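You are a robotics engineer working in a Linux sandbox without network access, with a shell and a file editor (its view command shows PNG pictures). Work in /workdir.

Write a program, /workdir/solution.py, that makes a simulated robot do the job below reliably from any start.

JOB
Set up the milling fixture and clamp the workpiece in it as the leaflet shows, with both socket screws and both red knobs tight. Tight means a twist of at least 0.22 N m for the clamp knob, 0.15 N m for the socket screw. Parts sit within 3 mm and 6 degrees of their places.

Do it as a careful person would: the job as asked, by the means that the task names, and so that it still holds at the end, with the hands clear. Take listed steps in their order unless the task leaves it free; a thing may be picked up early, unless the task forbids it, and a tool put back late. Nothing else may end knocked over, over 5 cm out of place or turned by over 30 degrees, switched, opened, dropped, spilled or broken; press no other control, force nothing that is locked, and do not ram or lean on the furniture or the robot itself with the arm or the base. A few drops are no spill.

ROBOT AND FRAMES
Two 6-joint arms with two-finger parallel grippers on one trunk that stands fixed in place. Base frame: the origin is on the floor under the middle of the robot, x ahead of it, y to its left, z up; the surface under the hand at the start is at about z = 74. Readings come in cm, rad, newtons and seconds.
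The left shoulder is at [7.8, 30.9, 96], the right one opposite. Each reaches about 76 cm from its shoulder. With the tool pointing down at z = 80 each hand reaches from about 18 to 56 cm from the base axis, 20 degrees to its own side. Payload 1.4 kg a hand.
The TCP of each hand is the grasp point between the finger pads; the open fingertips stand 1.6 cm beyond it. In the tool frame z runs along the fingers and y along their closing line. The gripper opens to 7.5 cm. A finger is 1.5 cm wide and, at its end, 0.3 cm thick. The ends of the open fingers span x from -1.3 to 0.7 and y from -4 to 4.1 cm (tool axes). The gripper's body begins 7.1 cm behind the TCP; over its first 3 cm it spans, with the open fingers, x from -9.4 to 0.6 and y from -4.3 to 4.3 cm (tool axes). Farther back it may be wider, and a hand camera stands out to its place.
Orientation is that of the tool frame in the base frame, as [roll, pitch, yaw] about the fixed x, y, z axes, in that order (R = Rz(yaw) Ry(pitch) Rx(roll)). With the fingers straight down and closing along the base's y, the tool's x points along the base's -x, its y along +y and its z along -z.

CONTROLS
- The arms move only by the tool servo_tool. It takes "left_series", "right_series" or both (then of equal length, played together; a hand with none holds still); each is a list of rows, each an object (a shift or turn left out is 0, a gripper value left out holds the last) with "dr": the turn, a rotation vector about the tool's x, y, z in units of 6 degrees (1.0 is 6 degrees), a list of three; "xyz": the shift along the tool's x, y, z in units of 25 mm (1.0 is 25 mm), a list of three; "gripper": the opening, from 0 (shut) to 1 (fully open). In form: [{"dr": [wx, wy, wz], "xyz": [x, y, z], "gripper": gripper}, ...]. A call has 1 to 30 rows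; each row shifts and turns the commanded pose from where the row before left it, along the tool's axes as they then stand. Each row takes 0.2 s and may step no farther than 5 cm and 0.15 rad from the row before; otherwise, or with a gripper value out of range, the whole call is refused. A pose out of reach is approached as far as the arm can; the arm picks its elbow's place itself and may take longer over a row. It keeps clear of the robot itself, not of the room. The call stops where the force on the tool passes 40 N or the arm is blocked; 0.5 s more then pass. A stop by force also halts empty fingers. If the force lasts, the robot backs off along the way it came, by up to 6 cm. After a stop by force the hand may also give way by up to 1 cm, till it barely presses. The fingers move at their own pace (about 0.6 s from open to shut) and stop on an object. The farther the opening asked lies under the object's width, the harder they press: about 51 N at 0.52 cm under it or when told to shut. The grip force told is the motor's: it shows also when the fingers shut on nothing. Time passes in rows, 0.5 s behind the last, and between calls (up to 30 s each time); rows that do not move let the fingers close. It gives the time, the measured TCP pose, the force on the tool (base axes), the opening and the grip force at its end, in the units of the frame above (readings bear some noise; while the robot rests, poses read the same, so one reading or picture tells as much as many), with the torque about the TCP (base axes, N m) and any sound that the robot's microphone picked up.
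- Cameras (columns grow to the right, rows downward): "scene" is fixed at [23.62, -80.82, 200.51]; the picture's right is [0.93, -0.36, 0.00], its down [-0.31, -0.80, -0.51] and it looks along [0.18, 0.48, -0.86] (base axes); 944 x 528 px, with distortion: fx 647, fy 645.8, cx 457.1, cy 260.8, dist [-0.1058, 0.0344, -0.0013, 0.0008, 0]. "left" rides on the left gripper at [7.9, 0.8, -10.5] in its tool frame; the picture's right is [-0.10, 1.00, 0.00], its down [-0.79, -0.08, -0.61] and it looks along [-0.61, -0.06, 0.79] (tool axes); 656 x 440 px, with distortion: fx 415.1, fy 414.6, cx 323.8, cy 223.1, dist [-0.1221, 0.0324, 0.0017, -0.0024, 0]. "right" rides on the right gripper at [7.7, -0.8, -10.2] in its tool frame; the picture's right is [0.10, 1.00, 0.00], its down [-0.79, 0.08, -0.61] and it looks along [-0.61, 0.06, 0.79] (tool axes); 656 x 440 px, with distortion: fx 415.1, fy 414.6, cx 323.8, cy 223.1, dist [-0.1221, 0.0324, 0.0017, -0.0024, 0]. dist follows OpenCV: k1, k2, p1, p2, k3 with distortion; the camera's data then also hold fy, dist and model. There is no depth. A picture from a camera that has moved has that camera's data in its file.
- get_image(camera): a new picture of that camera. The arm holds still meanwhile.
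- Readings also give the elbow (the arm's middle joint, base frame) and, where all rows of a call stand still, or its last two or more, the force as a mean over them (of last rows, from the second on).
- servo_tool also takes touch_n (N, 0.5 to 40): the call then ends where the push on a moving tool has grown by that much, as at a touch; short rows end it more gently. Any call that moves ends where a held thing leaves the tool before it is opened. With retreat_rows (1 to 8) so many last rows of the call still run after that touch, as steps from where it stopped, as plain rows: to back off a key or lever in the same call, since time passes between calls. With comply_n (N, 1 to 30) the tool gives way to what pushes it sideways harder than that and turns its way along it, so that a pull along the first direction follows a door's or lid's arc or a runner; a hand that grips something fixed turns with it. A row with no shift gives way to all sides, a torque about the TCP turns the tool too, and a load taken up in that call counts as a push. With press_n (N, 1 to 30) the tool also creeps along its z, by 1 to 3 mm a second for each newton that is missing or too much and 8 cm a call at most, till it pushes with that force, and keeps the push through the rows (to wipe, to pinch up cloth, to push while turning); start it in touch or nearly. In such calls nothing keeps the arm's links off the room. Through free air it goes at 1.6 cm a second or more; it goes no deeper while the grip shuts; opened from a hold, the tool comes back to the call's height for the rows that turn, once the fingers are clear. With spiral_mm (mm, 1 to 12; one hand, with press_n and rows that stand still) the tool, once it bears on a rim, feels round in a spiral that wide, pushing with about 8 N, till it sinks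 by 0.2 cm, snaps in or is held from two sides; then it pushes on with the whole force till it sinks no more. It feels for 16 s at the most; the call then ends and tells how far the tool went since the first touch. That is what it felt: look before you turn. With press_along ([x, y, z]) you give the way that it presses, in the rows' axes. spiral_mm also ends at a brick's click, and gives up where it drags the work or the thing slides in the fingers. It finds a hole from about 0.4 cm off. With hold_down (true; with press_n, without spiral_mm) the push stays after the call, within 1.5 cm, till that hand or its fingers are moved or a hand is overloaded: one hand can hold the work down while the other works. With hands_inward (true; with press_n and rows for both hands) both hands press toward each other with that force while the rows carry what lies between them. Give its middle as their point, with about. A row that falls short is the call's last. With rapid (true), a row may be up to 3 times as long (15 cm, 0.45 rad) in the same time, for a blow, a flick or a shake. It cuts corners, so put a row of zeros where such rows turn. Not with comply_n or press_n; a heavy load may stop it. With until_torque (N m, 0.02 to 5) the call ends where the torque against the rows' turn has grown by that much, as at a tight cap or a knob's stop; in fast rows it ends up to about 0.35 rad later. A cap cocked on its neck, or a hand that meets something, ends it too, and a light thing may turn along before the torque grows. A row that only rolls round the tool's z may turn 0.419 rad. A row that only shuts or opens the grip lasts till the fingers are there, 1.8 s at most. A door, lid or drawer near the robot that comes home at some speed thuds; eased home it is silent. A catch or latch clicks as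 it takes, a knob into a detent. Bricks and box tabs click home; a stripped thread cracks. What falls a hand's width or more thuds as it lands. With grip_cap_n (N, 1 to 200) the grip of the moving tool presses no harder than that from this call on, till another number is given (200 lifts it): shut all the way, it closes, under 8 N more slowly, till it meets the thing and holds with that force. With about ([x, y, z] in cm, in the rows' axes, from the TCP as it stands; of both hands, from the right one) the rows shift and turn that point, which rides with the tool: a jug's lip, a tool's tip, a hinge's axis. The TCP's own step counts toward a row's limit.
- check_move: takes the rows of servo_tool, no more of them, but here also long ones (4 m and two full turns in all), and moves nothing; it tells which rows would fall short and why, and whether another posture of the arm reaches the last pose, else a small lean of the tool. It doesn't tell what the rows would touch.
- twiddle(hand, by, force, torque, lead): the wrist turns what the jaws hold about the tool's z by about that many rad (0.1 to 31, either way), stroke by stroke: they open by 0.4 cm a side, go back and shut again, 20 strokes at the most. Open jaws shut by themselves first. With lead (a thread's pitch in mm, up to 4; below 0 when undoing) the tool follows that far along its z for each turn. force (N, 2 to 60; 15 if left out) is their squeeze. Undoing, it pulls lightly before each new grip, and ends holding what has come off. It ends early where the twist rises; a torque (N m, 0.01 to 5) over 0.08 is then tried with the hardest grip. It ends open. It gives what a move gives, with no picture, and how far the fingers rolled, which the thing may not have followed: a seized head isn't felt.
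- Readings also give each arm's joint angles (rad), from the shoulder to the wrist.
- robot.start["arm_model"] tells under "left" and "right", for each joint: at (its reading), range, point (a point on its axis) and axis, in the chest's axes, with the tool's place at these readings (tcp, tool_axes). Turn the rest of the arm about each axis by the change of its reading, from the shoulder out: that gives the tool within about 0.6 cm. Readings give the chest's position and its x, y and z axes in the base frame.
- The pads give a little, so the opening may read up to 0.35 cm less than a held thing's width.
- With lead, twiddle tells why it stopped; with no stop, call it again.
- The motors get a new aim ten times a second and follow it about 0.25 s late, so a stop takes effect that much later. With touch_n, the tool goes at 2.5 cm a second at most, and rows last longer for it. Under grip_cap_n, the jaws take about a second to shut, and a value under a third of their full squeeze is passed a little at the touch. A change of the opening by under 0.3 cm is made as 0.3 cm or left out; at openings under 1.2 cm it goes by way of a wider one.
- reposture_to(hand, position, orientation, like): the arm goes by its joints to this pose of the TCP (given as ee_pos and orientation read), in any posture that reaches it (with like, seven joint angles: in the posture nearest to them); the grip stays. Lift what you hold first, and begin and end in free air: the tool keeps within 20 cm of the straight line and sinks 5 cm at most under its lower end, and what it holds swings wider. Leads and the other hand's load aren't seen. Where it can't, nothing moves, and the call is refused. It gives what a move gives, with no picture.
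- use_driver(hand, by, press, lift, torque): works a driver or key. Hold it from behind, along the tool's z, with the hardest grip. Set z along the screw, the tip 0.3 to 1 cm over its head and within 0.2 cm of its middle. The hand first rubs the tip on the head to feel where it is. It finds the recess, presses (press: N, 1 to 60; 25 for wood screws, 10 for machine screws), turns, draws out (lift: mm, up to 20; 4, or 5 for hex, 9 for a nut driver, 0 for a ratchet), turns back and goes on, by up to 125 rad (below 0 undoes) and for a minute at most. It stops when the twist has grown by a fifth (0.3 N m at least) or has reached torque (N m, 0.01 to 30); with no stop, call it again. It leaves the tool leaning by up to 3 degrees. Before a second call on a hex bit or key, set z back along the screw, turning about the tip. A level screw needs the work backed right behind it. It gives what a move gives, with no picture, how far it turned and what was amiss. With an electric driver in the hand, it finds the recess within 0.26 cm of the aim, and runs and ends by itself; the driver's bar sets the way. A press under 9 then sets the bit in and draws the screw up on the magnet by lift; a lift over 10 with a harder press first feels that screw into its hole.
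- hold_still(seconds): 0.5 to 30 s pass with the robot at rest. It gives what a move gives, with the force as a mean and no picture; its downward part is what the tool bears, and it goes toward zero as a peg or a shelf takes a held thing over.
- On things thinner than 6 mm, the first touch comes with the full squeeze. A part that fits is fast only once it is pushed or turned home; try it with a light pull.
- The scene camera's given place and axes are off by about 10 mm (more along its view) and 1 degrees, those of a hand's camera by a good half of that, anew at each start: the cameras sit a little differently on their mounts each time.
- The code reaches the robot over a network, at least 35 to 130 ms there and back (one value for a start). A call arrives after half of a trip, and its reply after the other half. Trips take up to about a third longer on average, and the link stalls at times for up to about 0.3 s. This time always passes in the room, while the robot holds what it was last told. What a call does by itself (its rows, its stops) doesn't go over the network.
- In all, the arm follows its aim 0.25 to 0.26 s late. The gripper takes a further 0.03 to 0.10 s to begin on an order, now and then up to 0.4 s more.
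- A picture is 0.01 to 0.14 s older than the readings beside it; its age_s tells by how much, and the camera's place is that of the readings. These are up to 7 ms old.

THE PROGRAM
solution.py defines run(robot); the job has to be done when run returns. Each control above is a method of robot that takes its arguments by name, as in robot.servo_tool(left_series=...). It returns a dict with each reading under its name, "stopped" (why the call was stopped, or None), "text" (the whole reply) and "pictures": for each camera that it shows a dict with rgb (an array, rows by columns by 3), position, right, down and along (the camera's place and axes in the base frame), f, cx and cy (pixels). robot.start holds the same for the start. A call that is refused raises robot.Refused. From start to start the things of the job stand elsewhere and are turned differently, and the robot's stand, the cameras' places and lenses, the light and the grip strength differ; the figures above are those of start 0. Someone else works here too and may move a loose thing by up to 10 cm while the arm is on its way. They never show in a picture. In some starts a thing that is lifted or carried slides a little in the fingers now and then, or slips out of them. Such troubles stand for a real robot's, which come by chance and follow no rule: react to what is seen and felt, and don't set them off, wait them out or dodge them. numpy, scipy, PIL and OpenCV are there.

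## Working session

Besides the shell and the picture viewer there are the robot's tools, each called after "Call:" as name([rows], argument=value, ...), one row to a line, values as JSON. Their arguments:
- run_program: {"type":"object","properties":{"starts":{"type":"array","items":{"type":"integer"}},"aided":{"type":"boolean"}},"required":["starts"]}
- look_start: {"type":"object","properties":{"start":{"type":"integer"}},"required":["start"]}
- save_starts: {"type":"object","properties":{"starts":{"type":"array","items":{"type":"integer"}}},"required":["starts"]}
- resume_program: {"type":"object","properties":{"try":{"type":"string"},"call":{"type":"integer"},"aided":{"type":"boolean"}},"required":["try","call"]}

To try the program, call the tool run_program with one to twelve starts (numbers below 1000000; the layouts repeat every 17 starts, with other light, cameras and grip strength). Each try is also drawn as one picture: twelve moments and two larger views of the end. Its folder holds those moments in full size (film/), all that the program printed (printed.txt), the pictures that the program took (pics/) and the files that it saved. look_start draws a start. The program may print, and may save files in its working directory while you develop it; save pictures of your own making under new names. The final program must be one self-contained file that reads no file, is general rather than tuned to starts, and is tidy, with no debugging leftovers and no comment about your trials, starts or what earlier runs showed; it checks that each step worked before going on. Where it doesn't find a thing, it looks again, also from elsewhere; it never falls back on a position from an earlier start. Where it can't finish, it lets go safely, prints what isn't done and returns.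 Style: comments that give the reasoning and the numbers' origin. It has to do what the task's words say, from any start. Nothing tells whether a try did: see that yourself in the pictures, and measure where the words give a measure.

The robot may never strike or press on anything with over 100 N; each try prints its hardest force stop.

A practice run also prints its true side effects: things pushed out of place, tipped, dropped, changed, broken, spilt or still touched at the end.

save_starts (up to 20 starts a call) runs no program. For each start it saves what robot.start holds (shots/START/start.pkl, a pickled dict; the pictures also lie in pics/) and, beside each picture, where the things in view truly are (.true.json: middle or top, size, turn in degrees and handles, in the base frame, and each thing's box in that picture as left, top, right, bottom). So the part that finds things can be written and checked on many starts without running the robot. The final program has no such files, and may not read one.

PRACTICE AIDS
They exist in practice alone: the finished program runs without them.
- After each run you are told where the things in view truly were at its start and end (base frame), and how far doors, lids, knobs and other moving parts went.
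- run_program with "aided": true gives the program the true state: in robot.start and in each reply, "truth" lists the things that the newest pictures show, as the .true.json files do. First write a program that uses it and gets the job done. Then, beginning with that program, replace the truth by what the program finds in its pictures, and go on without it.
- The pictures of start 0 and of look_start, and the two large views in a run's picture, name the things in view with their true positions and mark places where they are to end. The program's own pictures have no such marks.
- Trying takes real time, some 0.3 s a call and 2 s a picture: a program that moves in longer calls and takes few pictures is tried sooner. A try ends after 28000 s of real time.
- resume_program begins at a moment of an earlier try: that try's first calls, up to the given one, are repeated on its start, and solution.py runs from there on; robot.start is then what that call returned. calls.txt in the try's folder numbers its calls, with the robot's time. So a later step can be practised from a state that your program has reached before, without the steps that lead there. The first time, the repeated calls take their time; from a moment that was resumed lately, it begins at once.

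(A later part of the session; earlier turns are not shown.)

```bash
cd /workdir && cat dev/src/00_head.py dev/src/10_chain.py dev/src/20_arm.py
```

```text
"""Set up the milling fixture and clamp the workpiece, in the leaflet's order."""
import functools
import itertools

import cv2
import numpy as np
from scipy.optimize import least_squares
from scipy.spatial import ConvexHull
from scipy.spatial.transform import Rotation

cv2.setNumThreads(1)
EX, EY, EZ = np.eye(3)
DOWN = np.diag([-1., 1., -1.])      # fingers down, closing along y, camera toward the robot
rad = np.radians


class Trouble(Exception):
    """A step didn't work; the message says which."""


# --------------------------------------------------------------------------- poses
# A pose is a 4 x 4 matrix; most helpers also take stacks of them.

def turn(axis, angle):
    """Rotation matrices about coordinate axis 0, 1 or 2."""
    angle = np.asarray(angle, float)
    i, j = (axis + 1) % 3, (axis + 2) % 3
    R = np.zeros(angle.shape + (3, 3))
    R[..., axis, axis] = 1
    R[..., i, i] = R[..., j, j] = np.cos(angle)
    R[..., j, i] = np.sin(angle)
    R[..., i, j] = -np.sin(angle)
    return R


def rot(vector):
    return Rotation.from_rotvec(vector).as_matrix()


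def rotvec(R):
    return Rotation.from_matrix(R).as_rotvec()


def pose(p=(0, 0, 0), R=np.eye(3)):
    p, R = np.asarray(p, float), np.asarray(R, float)
    T = np.zeros(np.broadcast_shapes(p.shape[:-1], R.shape[:-2]) + (4, 4))
    T[..., :3, :3], T[..., :3, 3], T[..., 3, 3] = R, p, 1
    return T


def inv(T):
    R = np.swapaxes(T[..., :3, :3], -1, -2)
    return pose(-(R @ T[..., :3, 3:])[..., 0], R)


def apply(T, X):
    """Points X (n x 3) carried by the pose or poses T."""
    return np.asarray(X, float) @ np.swapaxes(T[..., :3, :3], -1, -2) + T[..., None, :3, 3]


def shifted(T, d):
    return pose(T[..., :3, 3] + d, T[..., :3, :3])


def nudged(T, v):
    """T shifted by v[:3] and turned about its own origin by v[3:], in the outer axes."""
    return pose(T[:3, 3] + v[:3], rot(v[3:]) @ T[:3, :3])


def gap(A, B):
    """The nudge that takes B to A."""
    turned = A[..., :3, :3] @ np.swapaxes(B[..., :3, :3], -1, -2)
    return np.concatenate([A[..., :3, 3] - B[..., :3, 3], rotvec(turned)], -1)


def about(point, R):
    """The motion that turns by R about a point."""
    return pose(point - R @ point, R)


def norm(v):
    return np.linalg.norm(v, axis=-1)


def unit(v):
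    v = np.asarray(v, float)
    return v / np.maximum(norm(v), 1e-12)[..., None]


def wrap(angle, period=2 * np.pi):
    return (angle + period / 2) % period - period / 2


def attitude(heading, tilt, roll=0.):
    """Tool axes: fingers down, rolled, then tipped forward along a heading (rad)."""
    return turn(2, heading) @ turn(1, -np.asarray(tilt)) @ turn(2, roll) @ DOWN


# --------------------------------------------------------------------------- arm geometry

class Chain:
    """Closed-form kinematics of one arm, with lengths taken from robot.start["arm_model"].

    The angles used here are the same for both arms: heading, three pitches in the arm's
    plane, a swing out of that plane and the roll. The last two axes meet in one point.
    """

    def __init__(self, model, chest):
        real = [i for i, a in enumerate(model["axis"]) if norm(np.array(a)) > .5]
        point = np.array(model["point"])[real] + chest
        axis = unit(np.array(model["axis"])[real])
        tool = pose(model["tcp"] + chest, rot(rotvec(np.array(model["tool_axes"]).T)))
        self.base = np.r_[point[0, :2], point[1, 2]]
        wrist = point[4] + axis[4] * ((point[5] - point[4]) @ axis[4])
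        self.lengths = norm(np.diff([self.base, *point[1:4], wrist], axis=0))
        self.wrist = apply(inv(tool), [wrist])[0]
        now = self.angles(tool)
        sign = np.sign((self.axes(now)[1] * axis).sum(1))
        ends = now[:, None] + sign[:, None] * (np.array(model["range"])[real]
                                               - np.array(model["at"])[real, None])
        self.low, self.high = ends.min(1), ends.max(1)
        self.low[2] = .12       # the elbow stays bent: stretched, a pose no longer fixes its angle

    def joints(self, q):
        """Shoulder, elbow, wrist-pitch and wrist points for the angles q (... x 6)."""
        lean = np.cumsum(q[..., 1:4], -1)
        zero = np.zeros(q.shape[:-1] + (1,))
        out = self.lengths[0] + np.concatenate([zero, np.cumsum(self.lengths[1:] * np.sin(lean), -1)], -1)
        up = np.concatenate([zero, np.cumsum(self.lengths[1:] * np.cos(lean), -1)], -1)
        return self.base + np.stack([out * np.cos(q[..., :1]), out * np.sin(q[..., :1]), up], -1)

    def tool(self, q):
        R = (turn(2, q[..., 0]) @ turn(1, q[..., 1:4].sum(-1) - np.pi)
             @ turn(0, q[..., 4]) @ turn(2, q[..., 5]) @ DOWN)
        return pose(self.joints(q)[..., 3, :] - R @ self.wrist, R)

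    def angles(self, T):
        """The elbow-up angles for tool poses T; the elbow is 0 where they lie too far."""
        offset, upper, fore, last = self.lengths
        w = apply(T, [self.wrist])[..., 0, :] - self.base
        heading = np.arctan2(w[..., 1], w[..., 0])
        M = turn(2, -heading) @ T[..., :3, :3] @ DOWN
        pitch = np.arctan2(M[..., 0, 2], M[..., 2, 2])
        out = norm(w[..., :2]) - offset + last * np.sin(pitch)
        up = w[..., 2] + last * np.cos(pitch)
        elbow = np.arccos(np.clip((out ** 2 + up ** 2 - upper ** 2 - fore ** 2) / (2 * upper * fore), -1, 1))
        shoulder = np.arctan2(out, up) - np.arctan2(fore * np.sin(elbow), upper + fore * np.cos(elbow))
        return np.stack([heading, shoulder, elbow, pitch + np.pi - shoulder - elbow,
                         np.arcsin(np.clip(-M[..., 1, 2], -1, 1)),
                         np.arctan2(M[..., 1, 0], M[..., 1, 1])], -1)

    def raised(self, q, rise):
        """The angles with the hand `rise` cm higher; drawn in or tipped where they must be."""
        _, upper, fore, _ = self.lengths
        out = upper * np.sin(q[..., 1]) + fore * np.sin(q[..., 1] + q[..., 2])
        up = upper * np.cos(q[..., 1]) + fore * np.cos(q[..., 1] + q[..., 2]) + rise
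        bend = np.clip((out ** 2 + up ** 2 - upper ** 2 - fore ** 2) / (2 * upper * fore), -.9, 1)
        elbow = np.maximum(np.arccos(bend), np.minimum(q[..., 2], .3))
        along, across = upper + fore * np.cos(elbow), fore * np.sin(elbow)
        shoulder = np.arccos(np.clip(up / np.hypot(along, across), -1, 1)) - np.arctan2(across, along)
        pitch = np.clip(q[..., 1:4].sum(-1) - shoulder - elbow, np.minimum(q[..., 3], self.low[3] + .1),
                        np.maximum(q[..., 3], self.high[3] - .1))
        q = np.array(np.broadcast_to(q, elbow.shape + (6,)))
        q[..., 1:4] = np.stack([shoulder, elbow, pitch], -1)
        return q

    def slack(self, q):
        """How far the joint nearest to its end still is from it (rad)."""
        return np.minimum(q - self.low, self.high - q).min(-1)

    def axes(self, q):
        """A point on each joint's axis, and its direction."""
        P = self.joints(q)
        plane = turn(2, q[0]) @ turn(1, q[1:4].sum() - np.pi)
        return (np.array([self.base, P[0], P[1], P[2], P[3], P[3]]),
                np.array([EZ, plane[:, 1], plane[:, 1], plane[:, 1], plane[:, 0],
                          (plane @ turn(0, q[4]))[:, 2]]))

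    def jacobian(self, q, point):
        """Speed of a point of the hand (cm) and its turning, for each joint's speed."""
        at, along = self.axes(q)
        return np.vstack([np.cross(along, point - at).T, along.T])

    def levers(self, q):
        """How far the arm's weight hangs out beyond each pitch joint (m); it loads the gears."""
        lean = np.cumsum(q[..., 1:4], -1)
        reach = self.lengths[1:] * np.sin(lean) / 100
        hand = reach[..., 2] * (1 + 1.3 * np.cos(q[..., 4]))
        zero = 0 * hand
        return np.stack([zero, 1.4 * reach[..., 0] + reach[..., 1] + .6 * hand,
                         reach[..., 1] + .6 * hand, .6 * hand,
                         .06 * np.sin(q[..., 4]) * np.cos(lean[..., 2]), zero], -1)


# --------------------------------------------------------------------------- moving an arm
# All poses are in the plate's frame: origin on its top, midway between the two studs.

TABLE = -2.                 # the plate's top lies 2 cm over the table
FULL_OPENING = 7.5
# Friction keeps a joint behind its command (rad), the more the farther the arm hangs out.
DRAG = np.array([6.5, 9, 4, 20, 18, 15]) * 1e-3
DRAG_PER_LEVER = np.array([0, 47, 50, 40, 0, 0]) * 1e-3
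SAG_PER_LEVER = np.array([0, 13, 0, 0, 0, 0]) * 1e-3
PLAY = np.array([2.8, 1.4, .5, .7, 2.3, 1.6]) * 1e-3        # gear play between motor and link
RUN_UP = np.array([14, 18, 22, 25, 25, 25]) * 1e-3      # longer than one stick-slip jump


class Arm:
    """One arm: what it was told, what it reads, and where its hand truly is.

    Joint angles are true ones, unless they are called readings or aims.
    """

    def __init__(self, robot, side):
        start = robot.start
        self.robot, self.side = robot, side
        self.chain = Chain(start["arm_model"][side], np.array(start["chest position"]))
        self.out = np.sign(self.chain.base[1])          # +1 on the left, -1 on the right
        # The calibration refines these four; the task gives the table's height as 74 cm.
        self.stand = pose([0, 0, TABLE - 74])
        self.zero, self.flex = np.zeros(6), np.zeros(6)
        self.note(start)
        self.given_eye = self.eye = inv(self.chain.tool(self.reading)) @ camera_pose(start["pictures"][side])
        self.aim = self.goal = self.reading
        self.way = np.zeros(6)                          # the direction each joint last went
        self.extra_drag = np.zeros(6)
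        self.in_step = False                            # whether the robot's command is known
        self.held = None

    def note(self, reply):
        get = lambda name: reply[f"{self.side}_{name}"]
        R = Rotation.from_euler("xyz", get("orientation")).as_matrix()
        self.reading = self.chain.angles(pose(get("ee_pos"), R))
        self.opening, self.squeeze = get("opening"), get("grasp_force")
        self.force, self.torque = np.array(get("ft_force")), np.array(get("wrist_torque"))
        self.posture = get("joint angles")

    def links(self):
        """The readings less the gear play: a link stays behind the motor that pushes it."""
        return self.reading - PLAY * np.sign(self.aim - self.reading)

    def true(self, links):
        return links + self.zero + self.flex * self.chain.levers(links)

    @property
    def q(self):
        return self.true(self.links())

    @property
    def goal(self):
        """Where the last motion was meant to end; kept as readings, to outlast a calibration."""
        return self.true(self.goal_links)

    @goal.setter
    def goal(self, q):
        self.goal_links = q - self.zero - self.flex * self.chain.levers(q - self.zero)

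    def tool(self, q=None):
        return self.stand @ self.chain.tool(self.q if q is None else q)

    def angles(self, T):
        return self.chain.angles(inv(self.stand) @ T)

    def slack(self, q):
        return self.chain.slack(q - self.zero)

    def command(self, q, way):
        """The aim that brings the joints to q when they arrive in the directions `way`."""
        lever = self.chain.levers(q - self.zero)
        drag = DRAG + DRAG_PER_LEVER * abs(lever) + self.extra_drag + PLAY
        return q - self.zero - (self.flex + SAG_PER_LEVER) * lever + way * drag

    def send(self, aims, pace=4.5, opening=None, **options):
        """Run the aims as servo rows of `pace` cm at most; tells whether a stop ended them."""
        path = [self.aim]
        for aim in np.clip(aims, self.chain.low + .005, self.chain.high - .005):
            for count in itertools.count(1):
                steps = np.linspace(path[-1], aim, count + 1)
                T = self.chain.tool(steps)
                step = gap(T[1:], T[:-1])
                if norm(step[:, :3]).max() < pace and norm(step[:, 3:]).max() < .14:
                    break
            path += list(steps[1:])
        T = self.chain.tool(np.array(path))
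        rows = [{"xyz": (d[:3, 3] / 2.5).tolist(), "dr": (rotvec(d[:3, :3]) / rad(6)).tolist()}
                for d in inv(T[:-1]) @ T[1:]]
        if opening is not None:
            rows[0]["gripper"] = float(np.clip(opening / FULL_OPENING, 0, 1))
        for first in range(0, len(rows), 30):
            reply = self.robot.servo_tool(**{self.side + "_series": rows[first:first + 30]}, **options)
            self.note(reply)
            if reply["stopped"] or "commanded pose" in reply["text"]:
                # The robot has put its command about where the tool is.
                self.aim, self.in_step = self.reading, False
                self.goal, self.way = self.q, np.zeros(6)
                return True
        self.aim = path[-1]
        return False

    def resync(self):
        """In free air, make the robot's command equal to the one tracked here."""
        if not self.in_step:
            T = self.chain.tool(self.aim)
            try:
                self.note(self.robot.reposture_to(
                    hand=self.side, position=T[:3, 3].tolist(), like=self.posture,
                    orientation=Rotation.from_matrix(T[:3, :3]).as_euler("xyz").tolist()))
                self.in_step = True
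            except self.robot.Refused:
                pass

    def follow(self, path, trim=0, **options):
        """Go through joint angles, each aim ahead of its joint by that joint's friction."""
        aims = []
        for q in path:
            way = np.where(abs(q - self.goal) > 1e-3, np.sign(q - self.goal), self.way)
            if (way != self.way).any():
                aims.append(self.command(self.goal, way) + trim)
            aims.append(self.command(q, way) + trim)
            self.goal, self.way = q, way
        return self.send(aims, **options)

    def line(self, T, step=1.):
        """Joint angles along the straight way from the present goal to the pose T."""
        start = self.tool(self.goal)
        whole = gap(T, start)
        count = int(max(norm(whole[:3]) / step, norm(whole[3:]) / .1)) + 1
        return self.angles(np.array([nudged(start, whole * k / count) for k in range(1, count + 1)]))

    def settle(self, T, point, within=.1, tries=6, trim=0):
        """Come down to rest so that a point of the hand is within `within` cm of where T has it.

        A joint that comes in slowly from one side stops nearly the same each time, so the
        approach is repeated with the miss taken off. Each joint comes from the side from
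        which it would go on downward. Returns the trim, for going on.
        """
        q, over = self.angles(np.array([T, shifted(T, EZ)]))
        way = np.where(abs(q - over) > 2e-3, np.sign(q - over), np.where(self.way, self.way, 1))
        back = q - way * np.maximum(abs(q - over), RUN_UP)
        lever = self.chain.jacobian(q, apply(inv(self.stand), [point])[0])[:3]
        for attempt in range(tries):
            aims = [self.command(back, -way)] * 2 if attempt or (way != self.way).any() else []
            aims += [self.command(x, way) for x in np.linspace(back, q, 6)[[0, 1, 2, 3, 4, 5, 5]]]
            self.goal, self.way = q, way
            if self.send(np.array(aims) + trim):
                raise Trouble("the hand met something on its way")
            miss = q - self.q
            if norm(lever @ miss * [1, 1, .4]) < within * (1 + .15 * attempt):
                break
            trim = trim + np.clip(miss, -.03, .03) * max(.8 - .25 * attempt, .35)
        return trim

    def sink(self, T, trim=0, step=.4):
        """Go on straight down to T. The joints that hardly move keep their side, and so their place."""
        path = self.line(T, step)
        way = np.where(abs(path[-1] - self.goal) > 4e-3, np.sign(path[-1] - self.goal), self.way)
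        self.goal, self.way = path[-1], way
        return self.send(self.command(path, way) + trim)

    def grip(self, opening, force=200):
        """Move the fingers to an opening (cm), pressing with `force` N at most."""
        reply = self.robot.servo_tool(
            **{self.side + "_series": [{"gripper": float(np.clip(opening / FULL_OPENING, 0, 1))}]},
            grip_cap_n=force)
        self.note(reply)
        return self.opening

    def look(self):
        """A picture, once the soft joints have come to rest: it is older than its readings."""
        self.note(self.robot.hold_still(seconds=.9))
        shot = self.robot.get_image(camera=self.side)["pictures"][self.side]
        self.reading = self.chain.angles(camera_pose(shot) @ inv(self.given_eye))
        return View(self, shot)
```

```bash
cd /workdir && cat dev/src/30_view.py dev/src/40_shapes.py
```

```text
# --------------------------------------------------------------------------- pictures

def camera_pose(shot):
    axes = np.array([shot["right"], shot["down"], shot["along"]], float).T
    return pose(shot["position"], rot(rotvec(axes)))


class Picture:
    """A pinhole picture. It has `camera`, `focal`, `middle`, `size`, `image` and `open`."""

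    def pixels(self, X):
        """Pixels of points in the camera's frame."""
        return X[..., :2] / np.maximum(X[..., 2:], .5) * self.focal + self.middle

    def project(self, X):
        return self.pixels(apply(inv(self.camera), X))

    def rays(self, pixels):
        """Directions in the camera's frame."""
        flat = (np.asarray(pixels, float) - self.middle) / self.focal
        return np.concatenate([flat, np.ones(flat.shape[:-1] + (1,))], -1)

    def on_level(self, pixels, z):
        """Where the pixels' rays meet the height z."""
        C = self.camera
        d = self.rays(pixels) @ C[:3, :3].T
        return C[:3, 3] + d * ((z - C[2, 3]) / np.minimum(d[..., 2:], -1e-3))

    def shows(self, X):
        return sample(self.open, self.project(X), cv2.INTER_NEAREST) > 0

    def paint(self, clouds, grow=0):
        """A mask of the outlines of convex point clouds, given in the camera's frame."""
        mask = np.zeros(self.size[::-1], np.uint8)
        for X in clouds:
            if X[:, 2].max() > 1:
                hull = cv2.convexHull(np.round(self.pixels(X) * 8).astype(np.int32))
                cv2.fillConvexPoly(mask, hull, 1, shift=3)
                if grow:
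                    cv2.polylines(mask, [hull], True, 1, 2 * grow + 1, shift=3)
        return mask

    def covered(self, things, grow=0):
        seen = inv(self.camera)
        return self.paint([apply(seen @ thing.T, piece.points) for thing in things for piece in thing.shape.pieces], grow)


class View(Picture):
    """A hand camera's picture, freed of distortion, with the arm's state at that time."""

    BORDER = np.array([36, 24])     # room for the corners, which the undistortion draws out

    def __init__(self, arm, shot):
        self.arm, self.links, self.opening = arm, arm.links(), arm.opening
        self.mend = np.eye(4)       # what the picture itself shows the calibration to miss here
        self.focal = np.array([shot["f"], shot["fy"]])
        self.middle = np.array([shot["cx"], shot["cy"]]) + self.BORDER
        self.size = np.array(shot["rgb"].shape[1::-1]) + 2 * self.BORDER
        lens = lambda c: np.array([[shot["f"], 0, c[0]], [0, shot["fy"], c[1]], [0, 0, 1]])
        maps = cv2.initUndistortRectifyMap(lens(self.middle - self.BORDER), np.array(shot["dist"], float),
                                           None, lens(self.middle), tuple(self.size), cv2.CV_32FC1)
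        rgb = np.ascontiguousarray(shot["rgb"], np.uint8)
        self.rgb = cv2.remap(rgb, *maps, cv2.INTER_CUBIC, borderMode=cv2.BORDER_REPLICATE)
        self.inside = cv2.remap(np.ones(rgb.shape[:2], np.uint8), *maps, cv2.INTER_NEAREST) > 0

    @property
    def tool(self):
        return self.mend @ self.arm.tool(self.arm.true(self.links))

    @property
    def camera(self):
        return self.tool @ self.arm.eye

    def free(self, grow):
        """The pixels that the hand itself doesn't cover."""
        return self.inside & (self.paint([apply(inv(self.arm.eye), X) for X in hand_outline(self.opening)], grow) == 0)

    def open(self):
        return self.free(4)

    def image(self):
        return cv2.GaussianBlur(self.rgb.astype(np.float32), (0, 0), .7)


class Patch(Picture):
    """A view redrawn on the xy plane of a frame, `half` cm to each side, `step` cm a pixel."""

    def __init__(self, view, frame, half, step):
        self.view, self.frame, self.step = view, frame, step
        camera = view.camera
        eye = apply(inv(frame), [camera[:3, 3]])[0]
        self.camera = pose(camera[:3, 3], frame[:3, :3] * [1, -1, -1])
        self.size = 2 * np.ceil(np.broadcast_to(half, 2) / step).astype(int) + 1
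        self.focal, self.middle = eye[2] / step, (self.size - 1) / 2 + eye[:2] * [1, -1] / step
        ends = np.array([[0, 0], [1, 0], [1, 1], [0, 1]], np.float32) * self.size
        seen = self.rays(ends) @ self.camera[:3, :3].T @ camera[:3, :3]
        square = (seen * np.r_[view.focal, 1] + seen[:, 2:] * np.r_[view.middle, 0])
        self.warp = np.linalg.lstsq(np.c_[ends, np.ones(4)], square, rcond=None)[0].T
        self.fine = int(np.clip(step * view.focal[0] / norm(eye) + .5, 1, 5))
        ahead = np.tensordot(self.warp[2, :2], np.meshgrid(*map(np.arange, self.size)), 1) + self.warp[2, 2] > 0
        self.open = (self.redrawn(view.open) > .9) & ahead

    def redrawn(self, image):
        """Drawn finer first and then averaged, so that nothing thin is lost."""
        k = self.fine
        warp = self.warp @ [[1 / k, 0, .5 / k - .5], [0, 1 / k, .5 / k - .5], [0, 0, 1]]
        fine = cv2.warpPerspective(image.astype(np.float32, copy=False), warp, tuple(self.size * k),
                                   flags=cv2.INTER_LINEAR | cv2.WARP_INVERSE_MAP)
        return cv2.resize(fine, tuple(self.size), interpolation=cv2.INTER_AREA)

    def image(self):
        return self.redrawn(self.view.image)

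    def place(self, column, row):
        return apply(self.frame, [level((np.array([column, row]) - (self.size - 1) / 2) * [1, -1] * self.step)])[0]


def sample(image, pixels, method=cv2.INTER_LINEAR):
    """The image's values at pixels (... x 2); 0 outside it."""
    flat = np.asarray(pixels, np.float32).reshape(-1, 2)
    wide = np.resize(flat, (len(flat) // 1024 + 1, 1024, 2))     # remap takes no longer rows
    values = cv2.remap(image.view(np.uint8) if image.dtype == bool else image, wide, None, method)
    return values.reshape(-1, *image.shape[2:])[:len(flat)].reshape(pixels.shape[:-1] + image.shape[2:])


def coloured(image, table, colour):
    """The pixels of a colour. Judged against the table's, which takes out light and cast.

    The bounds lie between the clusters that the things form in log(R/G) and log(B/G).
    """
    shade = image / table + .03
    red, blue, light = np.log(shade[..., 0] / shade[..., 1]), np.log(shade[..., 2] / shade[..., 1]), shade.mean(-1)
    grey = (abs(red) < .3) & (abs(blue) < .3)
    return {"red": (red > .45) & (blue > -.35),
            "blue": (blue > .35) & (red < -.15),
            "yellow": (blue < -.62) & (red > .05),
            "wood": (blue > -.7) & (blue < -.17) & (red > .14) & (red < .6),
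            "black": grey & (light < np.where(red + blue > .08, .7, .45)),
            "steel": grey & (red + blue > .07) & (light > .35),
            "table": (abs(red) < .04) & (abs(blue) < .05) & (light > .45)}[colour]


def find_edges(image, pixels, normals, contrast, reach):
    """Search along each normal for a clear step nearby; gives its offset (px) and its height.

    `contrast` weighs the channels of a step outward; where it is zero any step counts.
    """
    offsets = np.arange(-reach - 1, reach + 1.01, .5)
    along = normals[:, None, ::-1] * [1, -1]
    across = pixels[:, None] + offsets[:, None] * normals[:, None]
    profile = sum(sample(image, across + k * along) for k in (-1, 0, 1)) / 3
    slope = profile[:, 2:] - profile[:, :-2]
    step = np.where(contrast.any(1)[:, None], (slope * contrast[:, None]).sum(2), norm(slope))
    a, b, c = step[:, :-2], step[:, 1:-1], step[:, 2:]
    peaks = np.where((b >= a) & (b >= c) & (b > 0), b, 0)
    row, best = np.arange(len(step)), (peaks / (peaks + 25) * np.exp(-(offsets[2:-2] / reach) ** 2)).argmax(1)
    a, b, c = a[row, best], b[row, best], c[row, best]
    return offsets[best + 2] + .5 * np.clip(.5 * (a - c) / np.minimum(a - 2 * b + c, -1e-6), -1, 1), peaks[row, best]


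def edge_rows(view, camera, X, normals, pivot):
    """How far points move along their picture normals (px) for a nudge about the pivot."""
    Y = apply(inv(camera), X)
    flat = normals * view.focal / Y[:, 2:]
    g = np.c_[flat, -(flat * Y[:, :2]).sum(1) / Y[:, 2]] @ camera[:3, :3].T
    return np.c_[g, np.cross(X - pivot, g)]


# --------------------------------------------------------------------------- shapes
# All sizes (cm) were measured on the things themselves. The plate, in its own frame:

POST_HOLES = np.array([[0, 10.8], [0, -10.8]])          # blue rings
PIN_HOLES = np.array([[1.5, 3.8], [-1.5, -3.8]])        # yellow rings
BUTTON_HOLES = np.array([[-1.5, 3.8], [1.5, -3.8]])     # black rings
BALL_HOLES = np.array([[6.6, -5.8]])                    # white ring
TAPPED_HOLES = np.array([[6.6, 6.4], [6.6, 2.8]])
STUDS = np.array([[0, 7.8], [0, -7.8]])
HOLES = np.vstack([POST_HOLES, PIN_HOLES, BUTTON_HOLES, BALL_HOLES, TAPPED_HOLES])
PLATE_X, PLATE_Y = (-5, 9), (-13, 13)
RING_RADIUS, RING_HEIGHT = .87, .06
STUD_TOP = 6.5

# A finger, in the tool frame, is a plate: straight on the camera's side, slanting on the other.
FINGER = np.array([[1.6, -.7, .3],          # z, its edge away from the camera, thickness
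                   [-1, -3.2, .6],
                   [-5, -7.3, 1.9],
                   [-7.1, -9.4, 1.9]])
FINGER_EDGE = .7
FINGERTIPS = np.array([[.62, -3.9, 1.48], [.62, 3.9, 1.48]])    # the open fingers' corners


def level(xy, z=0.):
    xy = np.asarray(xy, float)
    return np.concatenate([xy, np.full(xy.shape[:-1] + (1,), z)], -1)


def circle(count):
    angle = np.arange(count) * 2 * np.pi / count
    return np.c_[np.cos(angle), np.sin(angle), 0 * angle]


def corners(x, y, z):
    return np.array(list(itertools.product(x, y, z)), float)


def hand_outline(opening):
    """Convex point clouds that cover what the hand camera sees of the hand."""
    clouds = [corners((-9.4, 1.3), (-6, 6), (-5.9, -9))]
    for side in (-1, 1):
        rings = [corners((back, FINGER_EDGE), side * (opening / 2 + np.array([0, thick])), [z])
                 for z, back, thick in FINGER]
        clouds += [np.vstack(pair) for pair in zip(rings, rings[1:])]
    return clouds


def hand_balls(opening, shut=None):
    """Balls (x, y, z, radius) that fill the hand, its fingers anywhere from `shut` to `opening`.

    Those far from the fingertips are 0.6 cm too large: small turns move them more.
    """
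    balls = []
    inner = opening if shut is None else shut
    for z in (1.45, 1, .5, 0, -.6, -1.3, -2.1, -3, -4, -5.2, -6.4):
        back, thick = (np.interp(-z, -FINGER[:, 0], FINGER[:, k]) for k in (1, 2))
        r = thick / 2
        for x in np.linspace(back + r, FINGER_EDGE - r, int((FINGER_EDGE - back) / (.45 + 1.2 * r)) + 2):
            for y in np.linspace(inner, opening, int((opening - inner) / (1.2 + 2 * r) + .9) + 1) / 2 + r:
                balls += [[x, y, z, r], [x, -y, z, r]]
    balls += [[*p, 2.1] for p in corners(np.linspace(-7.9, -.8, 4), np.linspace(-4, 4, 5), [-8.6])]
    balls += [[-4.4, 0, z, 4.6] for z in (-13, -16.6)]                      # motor and wrist
    balls += [[*(p @ turn(1, rad(37.6)) + [8.6, 0, -11.4]), 1] for p in corners((-.8, .8), (-1.4, 0, 1.4), (-.8, .8))]   # camera
    balls += [[x, 0, -12.5, 2] for x in (1.5, 4, 6.5)]                      # its stalk
    return np.array(balls)


class Piece:
    """A convex piece of a thing, with its faces' planes and points along its edges."""

    def __init__(self, colour, points, turned=False):
        self.colour, self.points, self.turned = colour, np.asarray(points, float), turned
        low, high = self.points.min(0), self.points.max(0)
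        self.middle, self.half = (low + high) / 2, (high - low) / 2
        hull = ConvexHull(self.points)
        self.planes = np.unique(hull.equations.round(6), axis=0)
        # Each row of `edges`: a point, the edge's direction and length there, its two faces' normals.
        edges = []
        for face, corner in np.argwhere(hull.neighbors > np.arange(len(hull.neighbors))[:, None]):
            normals = hull.equations[[face, hull.neighbors[face, corner]], :3]
            if normals[0] @ normals[1] < .9999:
                a, b = self.points[np.delete(hull.simplices[face], corner)]
                count = min(int(norm(b - a) / .2) + 1, 40)
                edges += [np.r_[a + (b - a) * (k + .5) / count, (b - a) / count, normals.ravel()] for k in range(count)]
        self.edges = np.array(edges)

    def distance(self, X):
        """Distance of points from the box or cylinder round the piece; below 0 inside."""
        if self.colour == "paper":
            return (X @ self.planes[:, :3].T + self.planes[:, 3]).max(-1)
        d = abs(X - self.middle)
        if self.turned:
            d = np.stack([np.hypot(d[..., 0], d[..., 1]), d[..., 2]], -1) - self.half[1:]
        else:
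            d = d - self.half
        return norm(np.maximum(d, 0)) + np.minimum(d.max(-1), 0)

    def hides(self, eye, X):
        """Whether the piece lies between the eye and each point."""
        height = self.planes[:, :3] @ eye + self.planes[:, 3] + .02
        slope = (X - eye) @ self.planes[:, :3].T
        with np.errstate(divide="ignore", invalid="ignore"):
            crossing = -height / slope
        enters = np.where(slope < 0, crossing, 0).max(1, initial=0)
        return enters < np.where(slope >= 0, crossing, 1).min(1, initial=1)


def turned(colour, *profile, at=(0, 0)):
    """A piece from its (radius, height) pairs."""
    return Piece(colour, np.vstack([r * circle(24) + [*at, z] for r, z in profile]), True)


def block(colour, x, y, z):
    return Piece(colour, corners(x, y, z))


def box(colour, length, width, height):
    return block(colour, (-length / 2, length / 2), (-width / 2, width / 2), (0, height))


class Shape:
    """A kind of thing, the right way up, with the origin in the middle of its underside.

    `holes` are (x, y, radius), right through. `folds` is how many turned copies look the
    same; 0 for a round thing. `rests` are the (roll, pitch) in degrees at which it can lie.
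    """

    def __init__(self, name, pieces, holes=(), folds=1, rests=(), colour=None):
        self.name, self.pieces, self.holes, self.folds = name, pieces, holes, folds
        self.rests = [turn(1, rad(pitch)) @ turn(0, rad(roll)) for roll, pitch in ((0, 0), *rests)]
        self.colour = colour or pieces[-1].colour
        self.points = np.vstack([piece.points for piece in pieces])
        self.middle = (self.points.min(0) + self.points.max(0)) / 2
        self.radius = norm(self.points - self.middle).max()
        self.height = self.points[:, 2].max()
        ring = circle(20)
        rims = [np.c_[[x, y, z] + r * ring, np.cross(EZ, ring) * r * np.pi / 10, np.tile(np.r_[up, up], (20, 1))]
                for x, y, r in holes for z, up in ((self.height, EZ), (0, -EZ))]
        self.edges = np.vstack([piece.edges for piece in pieces] + rims)
        # Some points all over its outside, for the clearance when it is carried.
        self.skin = self.edges[np.unique(np.round(self.edges[:, :3] / .7), axis=0, return_index=True)[1], :3]

    def resting(self, R, place):
        """The pose with the axes R whose middle is over `place` and whose lowest point is at its height."""
        T = pose(place - R @ self.middle, R)
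        return shifted(T, EZ * (place[2] - apply(T, self.points)[:, 2].min()))

    def attitudes(self, step=10):
        """The different ways it can lie, every so many degrees."""
        for rest in self.rests:
            span = 360 if abs(rest[2, 2]) < .99 else 360 / self.folds if self.folds else 1
            yield from turn(2, rad(np.arange(0, span, step))) @ rest

    def outline(self, eye):
        """The edges that show from a point: outlines, creases over 35 degrees and holes' rims."""
        X, first, second = self.edges[:, :3], self.edges[:, 6:9], self.edges[:, 9:]
        a, b = ((eye - X) * first).sum(1) > 0, ((eye - X) * second).sum(1) > 0
        bend = (first * second).sum(1)
        edges = self.edges[(a != b) | (a & ((bend < .82) | (bend > .9999)))]
        for piece in self.pieces if len(self.pieces) > 1 else ():
            edges = edges[~piece.hides(eye, edges[:, :3])]
        return edges


class Thing:
    def __init__(self, shape, T):
        self.shape, self.T = shape, T

    @property
    def middle(self):
        return apply(self.T, [self.shape.middle])[0]

    def distance(self, X):
        X = apply(inv(self.T), X)
        return np.min([piece.distance(X) for piece in self.shape.pieces], axis=0)

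    def hides(self, eye, X):
        eye, X = apply(inv(self.T), [eye])[0], apply(inv(self.T), X)
        return np.any([piece.hides(eye, X) for piece in self.shape.pieces], axis=0)


def peg(name, colour, top, *more):
    """The pins, buttons, posts and the ball all have the same shank and the same collar."""
    return Shape(name, [turned("steel", (.42, 0), (.5, .08), (.5, 1.2)), turned(colour, (.8, 1.2), (.8, top)), *more],
                 folds=0, rests=[(0, 90)] + [(0, 180)] * (not more), colour=colour)


BUTTON = peg("rest button", "black", 2.4)
POST = peg("heel post", "blue", 4.2)
PIN = peg("shoulder pin", "yellow", 2.4, turned("yellow", (.49, 2.4), (.49, 3.3), (.42, 3.6), (.27, 3.9)))
BALL = peg("tooling ball", "steel", 2.4, turned("steel", (.3, 2.4), (.3, 3.1)),
           turned("steel", *[(.6 * np.sin(a), 3.6 - .6 * np.cos(a)) for a in np.linspace(.4, 2.95, 7)]))
SCREW = Shape("socket screw", [turned("black", (.32, 0), (.39, .08), (.39, 2.2)), turned("black", (.65, 2.2), (.65, 3))],
              folds=0, rests=[(0, 81), (0, 180)])
WASHER = Shape("washer", [turned("yellow", (1.1, 0), (1.1, .8))], [(0, 0, .47)], folds=0)
LOBES = circle(24) * np.tile([1.8, 1.7, 1.5, 1.7], 6)[:, None]
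KNOB = Shape("clamp knob", [turned("steel", (.9, 0), (.9, 1)),
                            Piece("red", np.vstack([LOBES + EZ, LOBES + 2.25 * EZ, .92 * LOBES + 2.4 * EZ]), True)],
             folds=6, rests=[(0, 180), (90, 0)])
BLOCK = Shape("setting block", [box("yellow", 6, 2.4, 1.6)], [(-1.8, 0, .5), (1.8, 0, .5)], folds=2, rests=[(90, 0)])
WORKPIECE = Shape("workpiece", [box("steel", 11.2, 5.6, 1.8)], [(0, 0, 1.5), (3.8, -1.5, .55), (-3.8, 1.5, .55)], folds=2)
STRAP = Shape("strap clamp", [Piece("black", np.vstack([corners((-3.8, 3.8), (-1.2, 1.2), (0, .6)),     # nose at +x
                                                        corners((-3.8, 2.5), (-1.2, 1.2), [1.2])]))],
              [(0, 0, .52)], rests=[(180, 0), (90, 0), (-90, 0)])

# Things that are only in the way.
PLUG_BLOCK = Shape("plug block", [box("wood", 18, 8.8, 2)], folds=2)
KEY_BLOCK = Shape("key block", [box("wood", 17, 5, 3)], folds=2)
KEY = Shape("hex key", [turned("steel", (.35, 0), (.35, 8.2)), block("yellow", (-3.6, 3.6), (-.9, .9), (8.2, 10))], folds=2)
LEAFLET = Shape("leaflet", [Piece("paper", np.vstack([corners((0, 20), (-21.5, 21.5), [0]),     # from its foot
                                                      corners((12, 14), (-21.5, 21.5), [27])]))])
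PLATE = Shape("plate", [block("plate", PLATE_X, PLATE_Y, (TABLE, 0)),
                        block("plate", PLATE_X, (-15, 15), (TABLE, TABLE + .6))]
              + [turned("steel", (.4, 0), (.4, STUD_TOP), at=stud) for stud in STUDS])
TRUNK = Shape("trunk", [block("black", (-15, 14), (-44, 44), (0, 91)),      # in the base frame
                        block("black", (-15, 6), (-7, 7), (0, 170))])
HAND = Shape("hand", [block("black", (-9.4, 1), (-6, 6), (-21, 1.6)), block("black", (0, 10), (-2, 2), (-14, -10))])
# Until it has been looked at, all up to 14 cm over the table or over 62 cm ahead counts as taken.
UNSEEN = Shape("unseen", [block("black", (18, 120), (-120, 120), (0, 88)),
                          block("black", (62, 120), (-120, 120), (0, 170))])
```

```bash
cd /workdir && cat dev/src/50_calib.py dev/src/55_fit.py dev/src/60_find.py
```

```text
# --------------------------------------------------------------------------- calibration

def plate_edges():
    """Points on the rings' and the top's outlines, their tangents and their colour steps."""
    ring = circle(24)
    steps = [[.6, .2, -.8]] * 2 + [[-.6, -.3, .75]] * 2 + [[.58] * 3] * 2 + [[-.58] * 3]
    edges = [np.c_[level(hole, RING_HEIGHT) + RING_RADIUS * ring, np.cross(EZ, ring), np.tile(step, (24, 1))]
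             for hole, step in zip(HOLES, steps)]
    top = corners(PLATE_X, PLATE_Y, [0])[[0, 2, 3, 1, 0]]
    for a, b in zip(top, top[1:]):
        edges.append(np.c_[a + np.linspace(.03, .97, 30)[:, None] * (b - a),
                           np.tile(np.r_[unit(b - a), 0, 0, 0], (30, 1))])
    return np.hsplit(np.vstack(edges), 3)


def dark_spots(view):
    value = cv2.GaussianBlur(view.rgb.max(2), (0, 0), .8).astype(np.float32) + 6
    around = cv2.morphologyEx(value, cv2.MORPH_CLOSE, np.ones((35, 35), np.uint8))
    _, _, stats, middles = cv2.connectedComponentsWithStats(((value < .55 * around) & view.free(10)).view(np.uint8))
    area = stats[:, 4]
    return middles[(area > 12) & (area < 1200) & (area > .45 * stats[:, 2] * stats[:, 3])]


def match_holes(view):
    """A rough camera pose from the pattern of the plate's holes, or None.

    The arm's readings may be 6 degrees off, so the pattern is allowed to be shifted freely,
    turned somewhat and scaled by a quarter.
    """
    spots = dark_spots(view)
    if len(spots) < 5:
        return None
    seen, holes = view.on_level(spots, 0)[:, :2] @ [1, 1j], HOLES @ [1, 1j]
    best = 0, None
    for a, b in itertools.combinations(holes, 2):
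        factor = (seen[None] - seen[:, None]) / (b - a)
        first, second = np.nonzero((abs(abs(factor) - 1.02) < .22) & (abs(np.angle(factor)) < .5))
        if abs(b - a) > 6 and len(first):
            guess = seen[first, None] + factor[first, second, None] * (holes - a)
            apart = abs(guess[..., None] - seen)
            score = np.exp(-(apart.min(2) / .6) ** 2).sum(1)
            best = max(best, (score.max(), apart[score.argmax()]), key=lambda x: x[0])
    if best[0] < 3.8:
        return None
    near, which = best[1].min(1) < 1, best[1].argmin(1)
    camera = shifted(view.camera, level([(s := (holes - seen[which])[near].mean()).real, s.imag]))
    for reach in (10, 5):
        if near.sum() < 5:
            return None
        miss = lambda v: np.r_[(view.pixels(apply(inv(nudged(camera, v)), level(HOLES[near])))
                                - spots[which[near]]).ravel(), v[:3] * .2, v[3:] * 5]
        camera = nudged(camera, least_squares(miss, np.zeros(6), loss="soft_l1").x)
        apart = norm(view.pixels(apply(inv(camera), level(HOLES)))[:, None] - spots)
        near, which = apart.min(1) < reach, apart.argmin(1)
    return camera


def fit_plate(view, camera, free, reaches):
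    """Refine a camera pose on the plate's edges.

    Gives the pose, its information matrix, and the number and the share of edges that agree.
    """
    X, tangent, contrast = plate_edges()
    image, start = view.image, camera
    shown = sample(free, view.pixels(apply(inv(camera), X)), cv2.INTER_NEAREST) > 0
    X, tangent, contrast = X[shown], tangent[shown], contrast[shown]
    if len(X) < 30:
        return camera, np.zeros((6, 6)), 0, 0
    prior = np.diag([1., 1, 1, 400, 400, 400]) * 64 / reaches[0] ** 3
    for reach in reaches:
        at = view.pixels(apply(inv(camera), X))
        normals = unit(view.pixels(apply(inv(camera), X + .01 * tangent)) - at)[:, ::-1] * [-1, 1]
        offset, height = find_edges(image, at, normals, contrast, reach)
        weight = (height > 4) / (1 + (offset * 4 / reach) ** 2)
        J = -edge_rows(view, camera, X, normals, camera[:3, 3])
        information = J.T * weight @ J
        camera = nudged(camera, np.linalg.solve(information + prior,
                                                J.T @ (weight * offset) + prior @ gap(start, camera)))
    good = ((abs(offset) < .6) & (height > 4)).sum()
    return camera, information, good, good / len(X)


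def fingertip_pixels(views):
    """The open fingers' corners in the picture; they are what is dark in nearly all views."""
    grey = np.percentile([view.image.mean(2) for view in views], 75, axis=0)
    tips = []
    for u, v in np.round(views[0].pixels(apply(inv(views[0].arm.eye), FINGERTIPS))).astype(int):
        left, top = u - 65, v - 70
        window = grey[top:top + 150, left:left + 130]
        middle = (np.median(window[:15]) + np.percentile(window[-30:], 20)) / 2
        _, labels, stats, _ = cv2.connectedComponentsWithStats((window < middle).view(np.uint8))
        finger = 1 + stats[1:, 4].argmax()
        row = top + stats[finger, 1]
        column = left + int(round(np.nonzero(labels[row - top + 1] == finger)[0].mean()))
        light = np.median(grey[row - 8:row - 3, column - 8:column + 9])
        dark = np.percentile(grey[row + 4:row + 10, column - 2:column + 3], 30)
        cover = np.clip((light - grey[row - 4:row + 8, column - 10:column + 11]) / (light - dark), 0, 1)
        rows = np.arange(row - 4, row + 8)
        edge = np.interp(.5, np.maximum.accumulate(cover[:, 9:12].mean(1)), rows)
        mass = np.clip(cover - .2, 1e-6, .6)
        tips.append([column + np.interp(edge + 3, rows, mass @ np.arange(-10, 11) / mass.sum(1)), edge])
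    return views[0].rays(tips)[:, :2]


class Calibration:
    """Works out the robot's true geometry from pictures of the plate and of the fingertips.

    For each arm: the joints' zeros, their flex under weight, and the camera's seat. For
    both: where the robot stands. The priors are the sizes of error that the task states.
    """

    ARM_PRIOR = np.r_[[.035] * 6, 1e-5, .015, .015, .03, .03, 1e-5, [.6] * 3, [.012] * 3]
    STAND_PRIOR = np.array([100, 100, 1, .006, .01, .3])
    NOISE = np.diag([.025] * 3 + [.0008] * 3) ** 2      # what the model leaves unexplained

    def __init__(self, arms):
        self.arms = arms
        self.nominal = [(arm.stand, arm.eye) for arm in arms]
        self.sights = {arm.side: [] for arm in arms}
        self.tips = {}
        self.values = np.zeros(6 + 18 * len(arms))

    def add(self, view, camera, information):
        spread = np.linalg.inv(information + 1e-3 * np.eye(6)) * .5 + self.NOISE
        self.sights[view.arm.side].append((view.links, camera, np.linalg.cholesky(np.linalg.inv(spread)).T))

    def misses(self, values):
        misses = [values]
        for arm, (stand, eye), own in zip(self.arms, self.nominal, values[6:].reshape(-1, 18) * self.ARM_PRIOR):
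            arm.stand = nudged(stand, values[:6] * self.STAND_PRIOR)
            arm.zero, arm.flex, arm.eye = own[:6], own[6:12], nudged(eye, own[12:])
            if self.sights[arm.side]:
                links, cameras, weights = map(np.array, zip(*self.sights[arm.side]))
                miss = (weights @ gap(arm.tool(arm.true(links)) @ arm.eye, cameras)[..., None])[..., 0]
                misses.append((miss / (1 + (norm(miss)[:, None] / 8) ** 2) ** .35).ravel())
            if arm.side in self.tips:
                X = apply(inv(arm.eye), FINGERTIPS)
                misses.append((X[:, :2] / X[:, 2:] - self.tips[arm.side]).ravel() / .0015)
        return np.concatenate(misses)

    def solve(self):
        self.values = least_squares(self.misses, self.values, x_scale="jac", max_nfev=40).x
        self.misses(self.values)


# --------------------------------------------------------------------------- fitting a shape to pictures

def shown_edges(picture, thing, others=()):
    """The thing's edges that a picture should show: points, pixels, normals and lengths (px)."""
    camera = picture.camera
    edges = thing.shape.outline(apply(inv(thing.T), [camera[:3, 3]])[0])
    X, seen = apply(thing.T, edges[:, :3]), inv(camera) @ thing.T
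    at = picture.pixels(apply(seen, edges[:, :3]))
    step = picture.pixels(apply(seen, edges[:, :3] + edges[:, 3:6])) - at
    shown = sample(picture.open, at, cv2.INTER_NEAREST) > 0
    for other in others:
        shown &= ~other.hides(camera[:3, 3], X)
    return X[shown], at[shown], unit(step[shown])[:, ::-1] * [-1, 1], norm(step[shown])


def in_front(picture, thing, others):
    """Those of the other things that may hide some of a thing."""
    sight = np.linspace(thing.middle, picture.camera[:3, 3], 25)
    return [other for other in others if other is not thing and other.distance(sight).min() < thing.shape.radius + .5]


def features(patch, colour):
    """Three layers: the edges' doubled direction, where they are clear, and the colour's mask."""
    image = cv2.GaussianBlur(patch.image, (0, 0), .7)
    dx, dy = (cv2.Sobel(image, cv2.CV_32F, *order, scale=1 / 8) for order in ((1, 0), (0, 1)))
    xx, yy, xy = (dx * dx).sum(2), (dy * dy).sum(2), (dx * dy).sum(2)
    strength = xx + yy + (.045 * patch.view.arm.table.mean()) ** 2
    inner = cv2.erode(patch.open.view(np.uint8), np.ones((3, 3), np.uint8))
    mask = coloured(patch.image, patch.view.arm.table, colour) * 2. - 1
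    return (np.dstack([(xx - yy) / strength, 2 * xy / strength, mask]) * inner[..., None]).astype(np.float32)


def likeness(patch, layers, thing, reach, others=()):
    """How well the picture fits the thing (1 at best), for each shift of up to `reach` pixels."""
    _, at, normals, length = shown_edges(patch, thing, others)
    template = np.zeros_like(layers)
    column, row = np.round(at).astype(int).T
    doubled = np.c_[normals[:, 0] ** 2 - normals[:, 1] ** 2, 2 * normals[:, 0] * normals[:, 1]]
    np.add.at(template[..., :2], (row, column), doubled * length[:, None] * .5 / (length.sum() + 10))
    seen = inv(patch.camera) @ thing.T
    own = patch.paint([apply(seen, piece.points) for piece in thing.shape.pieces if piece.colour == thing.shape.colour])
    whole = patch.covered([thing])
    around = cv2.dilate(own, np.ones((7, 7), np.uint8)) > cv2.dilate(own, np.ones((3, 3), np.uint8))
    inside = own > patch.paint([apply(seen, [x, y, thing.shape.height] + r * circle(12)) for x, y, r in thing.shape.holes])
    clear = patch.covered(others) == 0
    for mask, sign in ((inside & clear, 1), (around & clear & (whole == 0), -1)):
        template[..., 2] += mask * (sign * .25 / (mask.sum() + 5))
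    return cv2.matchTemplate(layers, np.ascontiguousarray(template[reach:-reach, reach:-reach]), cv2.TM_CCORR)


def best_match(views, shape, poses, reach, others=(), plane=np.eye(3), slop=.25):
    """Which of the poses, shifted by up to `reach` cm in a plane, fits the views best.

    The poses lie near one another. The views may disagree by `slop` cm. Gives the score and the thing.
    """
    step = shape.radius / 16
    things = [Thing(shape, T) for T in poses]
    frame = pose(np.mean([thing.middle for thing in things], 0), plane)
    pixels, spread = int(reach / step) + 1, np.ones((2 * int(slop / step + .5) + 1,) * 2, np.uint8)
    scores = 0
    for view in views:
        steepness = max(unit(view.camera[:3, 3] - frame[:3, 3]) @ plane[:, 2], .5)
        patch = Patch(view, frame, reach + 1.3 * shape.radius / steepness, step)
        layers, hiding = features(patch, shape.colour), in_front(view, things[0], others)
        maps = [likeness(patch, layers, thing, pixels, hiding) for thing in things]
        scores = scores + np.array([.9 * cv2.dilate(m, spread) + .1 * cv2.GaussianBlur(m, (0, 0), 2) for m in maps])
    which, row, column = np.unravel_index(scores.argmax(), scores.shape)
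    return scores.max() / len(views), Thing(shape, shifted(poses[which], plane @ [column - pixels, pixels - row, 0] * step))


def facing(view, place):
    """Axes whose z points from a place to the camera."""
    z = unit(view.camera[:3, 3] - place)
    x = unit(np.cross(z, view.camera[:3, 1]))
    return np.c_[x, np.cross(z, x), z]


def fit_edges(picture, thing, freedom, reaches, others=()):
    """Move a thing until its edges lie on those in a picture.

    The columns of `freedom` (6 x n) are the nudges about its middle that it is likely to need.
    Gives the share of its edges that agree.
    """
    start, pivot, amounts = thing.T, thing.middle, np.zeros(freedom.shape[1])
    camera = picture.camera
    for reach in reaches:
        X, at, normals, length = shown_edges(picture, thing, others)
        if len(X) < 8:
            return 0
        offset, height = find_edges(picture.image, at, normals, np.zeros((len(X), 3)), reach)
        weight = np.minimum(length / 6, 1) * np.clip(height / 10 - .4, 0, 1) / (1 + (offset * 2 / reach) ** 2) ** 2 * 9 / reach ** 2
        J = edge_rows(picture, camera, X, normals, thing.middle) @ freedom
        amounts = amounts + np.linalg.solve(J.T * weight @ J + np.eye(len(amounts)), J.T @ (weight * offset) - amounts)
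        nudge = freedom @ amounts
        thing.T = shifted(about(pivot, rot(nudge[3:])) @ start, nudge[:3])
    return length @ ((abs(offset) < .9) & (height > 7)) / length.sum()


def refine(view, thing, freedom, others=()):
    """Fit a thing that `best_match` has placed; gives the share of its edges that agree."""
    coarse = max(thing.shape.radius / 8 * view.focal[0] / norm(view.camera[:3, 3] - thing.middle), 5)
    return fit_edges(view, thing, freedom, np.r_[np.geomspace(coarse, 2, 10).round(), 2, 2], in_front(view, thing, others))


# --------------------------------------------------------------------------- finding things on the table

TABLE_MIDDLE, TABLE_HALF = np.array([8., 0]), np.array([27.5, 65])      # the part of it that the arms reach
EXPECTED = {PLUG_BLOCK: 1, KEY_BLOCK: 1, KEY: 1, KNOB: 2, POST: 2, BLOCK: 1, PIN: 2, WASHER: 2,
            STRAP: 2, BUTTON: 2, SCREW: 2, WORKPIECE: 1, BALL: 1}


def table_colour(views):
    """The commonest colour where the table must be, beside the plate."""
    spots = corners(np.arange(-15, 20, 1.), np.r_[-60:-18, 18:60], [TABLE])
    return np.median(np.vstack([sample(view.image, view.project(spots[view.shows(spots)])) for view in views]), axis=0)


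def find_leaflet(views):
    """The leaflet's foot is a straight line with bare table before it and none behind."""
    frame = pose([32, 0, TABLE])
    patches = [Patch(view, frame, (24, 55), .5) for view in views]
    seen = sum(patch.open for patch in patches)
    bare = sum(patch.open & coloured(patch.image, patch.view.arm.table, "table") for patch in patches)
    table = np.where(seen > 0, np.where(bare > .3 * seen, 1, -1), 0).astype(np.float32)
    behind, before = corners((.5, 2, 4, 6), np.arange(-20, 21), [0]), corners((-.7, -1.5, -3), np.arange(-20, 21), [0])
    beside = corners((0, 1, 2, 3), (-24, -23, -22, 22, 23, 24), [0])
    T = pose(corners(np.arange(16, 44, .5), np.arange(-24, 25, 1.5), [TABLE])[:, None], turn(2, rad(np.arange(-40, 41, 2))))
    value = lambda X: sample(table, (apply(T, X) - frame[:3, 3])[..., :2] * [2, -2] + (patches[0].size - 1) / 2).sum(-1)
    score = value(before) + value(beside) - value(behind)
    return Thing(LEAFLET, T[np.unravel_index(score.argmax(), score.shape)])


def candidates(views, colour, known, middle, half, heights):
    """Places where most views show the colour and no known thing accounts for it; largest first."""
    loose = [(coloured(view.image, view.arm.table, colour) & view.open, view.covered(known, 4) == 0) for view in views]
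    loose = [(cv2.dilate(cv2.morphologyEx((mask & clear).view(np.uint8), cv2.MORPH_OPEN, np.ones((3, 3), np.uint8)),
                         np.ones((5, 5), np.uint8)), clear) for mask, clear in loose]
    found = []
    for z in heights:
        votes = voters = 0
        for view, (mask, clear) in zip(views, loose):
            patch = Patch(view, pose(level(middle, z)), half, .25)
            patch.fine = 1
            weight = patch.open * patch.redrawn(clear) / norm(view.camera[:3, 3] - patch.on_level(
                np.dstack(np.meshgrid(*map(np.arange, patch.size))), z)) ** 2
            votes, voters = votes + weight * patch.redrawn(mask), voters + weight
        _, _, stats, middles = cv2.connectedComponentsWithStats((votes > .6 * voters + 1e-4).view(np.uint8))
        found += [(area / 16, patch.place(*at)) for area, at in zip(stats[1:, 4], middles[1:]) if area > 5]
    kept = []
    for area, place in sorted(found, key=lambda x: -x[0]):
        if all(norm((place - other)[:2]) > 1 + .4 * np.sqrt(size) for size, other in kept):
            kept.append((area, place))
    return kept


def best_views(views, place, radius, known, count=3):
    """The nearest views that show all round a place."""
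    X = place + np.vstack([radius * circle(8), radius / 2 * circle(4), [[0, 0, 0], EZ]])
    rated = []
    for view in views:
        eye = view.camera[:3, 3]
        shown = view.shows(X)
        if shown.mean() > .4 and unit(eye - place)[2] > .4:
            for thing in known:
                shown &= ~thing.hides(eye, X) | (thing.distance(X) < 0)
            rated.append((shown.mean() ** 4 / norm(eye - place), view))
    rated.sort(key=lambda x: -x[0])
    return [view for rating, view in rated[:count] if rating > .3 * rated[0][0]]


def support(place, known):
    """The heights at which something over a place may rest."""
    heights = {TABLE}
    for thing in known:
        for piece in thing.shape.pieces:
            if not piece.turned and thing.T[2, 2] > .99 and thing.shape is not LEAFLET:
                top = thing.T[2, 3] + piece.points[:, 2].max()
                if piece.distance(apply(inv(thing.T), [np.r_[place[:2], top - .1]]))[0] < .9:
                    heights.add(round(top, 1))
    return sorted(heights)


def identify(views, shapes, place, area, known):
    """The best fit of each shape that could be what is seen at a place; the best one first."""
    fits = []
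    for shape in shapes:
        own = best_views(views, place, shape.radius * .8, known)
        if own and .025 < area / shape.radius ** 2 < 8:
            heights = [TABLE + .5] if shape is KEY else support(place, known) if shape.radius < 6 else [TABLE]
            poses = [shape.resting(R, level(place[:2], z)) for R in shape.attitudes() for z in heights]
            fits.append(best_match(own, shape, poses, .6 + .5 * shape.radius, known))
    return sorted(fits, key=lambda fit: -fit[0])


def survey(views, known):
    """All the things in the views; the large and the bright are taken first, and explain their pixels."""
    known, found = list(known), []
    for colour in ("wood", "red", "blue", "yellow", "black", "steel"):
        shapes = [shape for shape in EXPECTED if shape.colour == colour]
        heights = (TABLE + .6, TABLE + 1.9, TABLE + 3) + (TABLE + 9.6,) * (colour == "yellow")
        for area, place in candidates(views, colour, known, TABLE_MIDDLE, TABLE_HALF, heights):
            if all(thing.distance(place[None])[0] > .2 for _, thing in found):
                fits = identify(views, [shape for shape in shapes if (shape is KEY) == (place[2] > 5)], place, area, known)
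                DEBUG.append((colour, area, place, fits))
                if fits and fits[0][0] > .4:
                    found.append(fits[0])
                    known.append(fits[0][1])
    return found
DEBUG=[]
```

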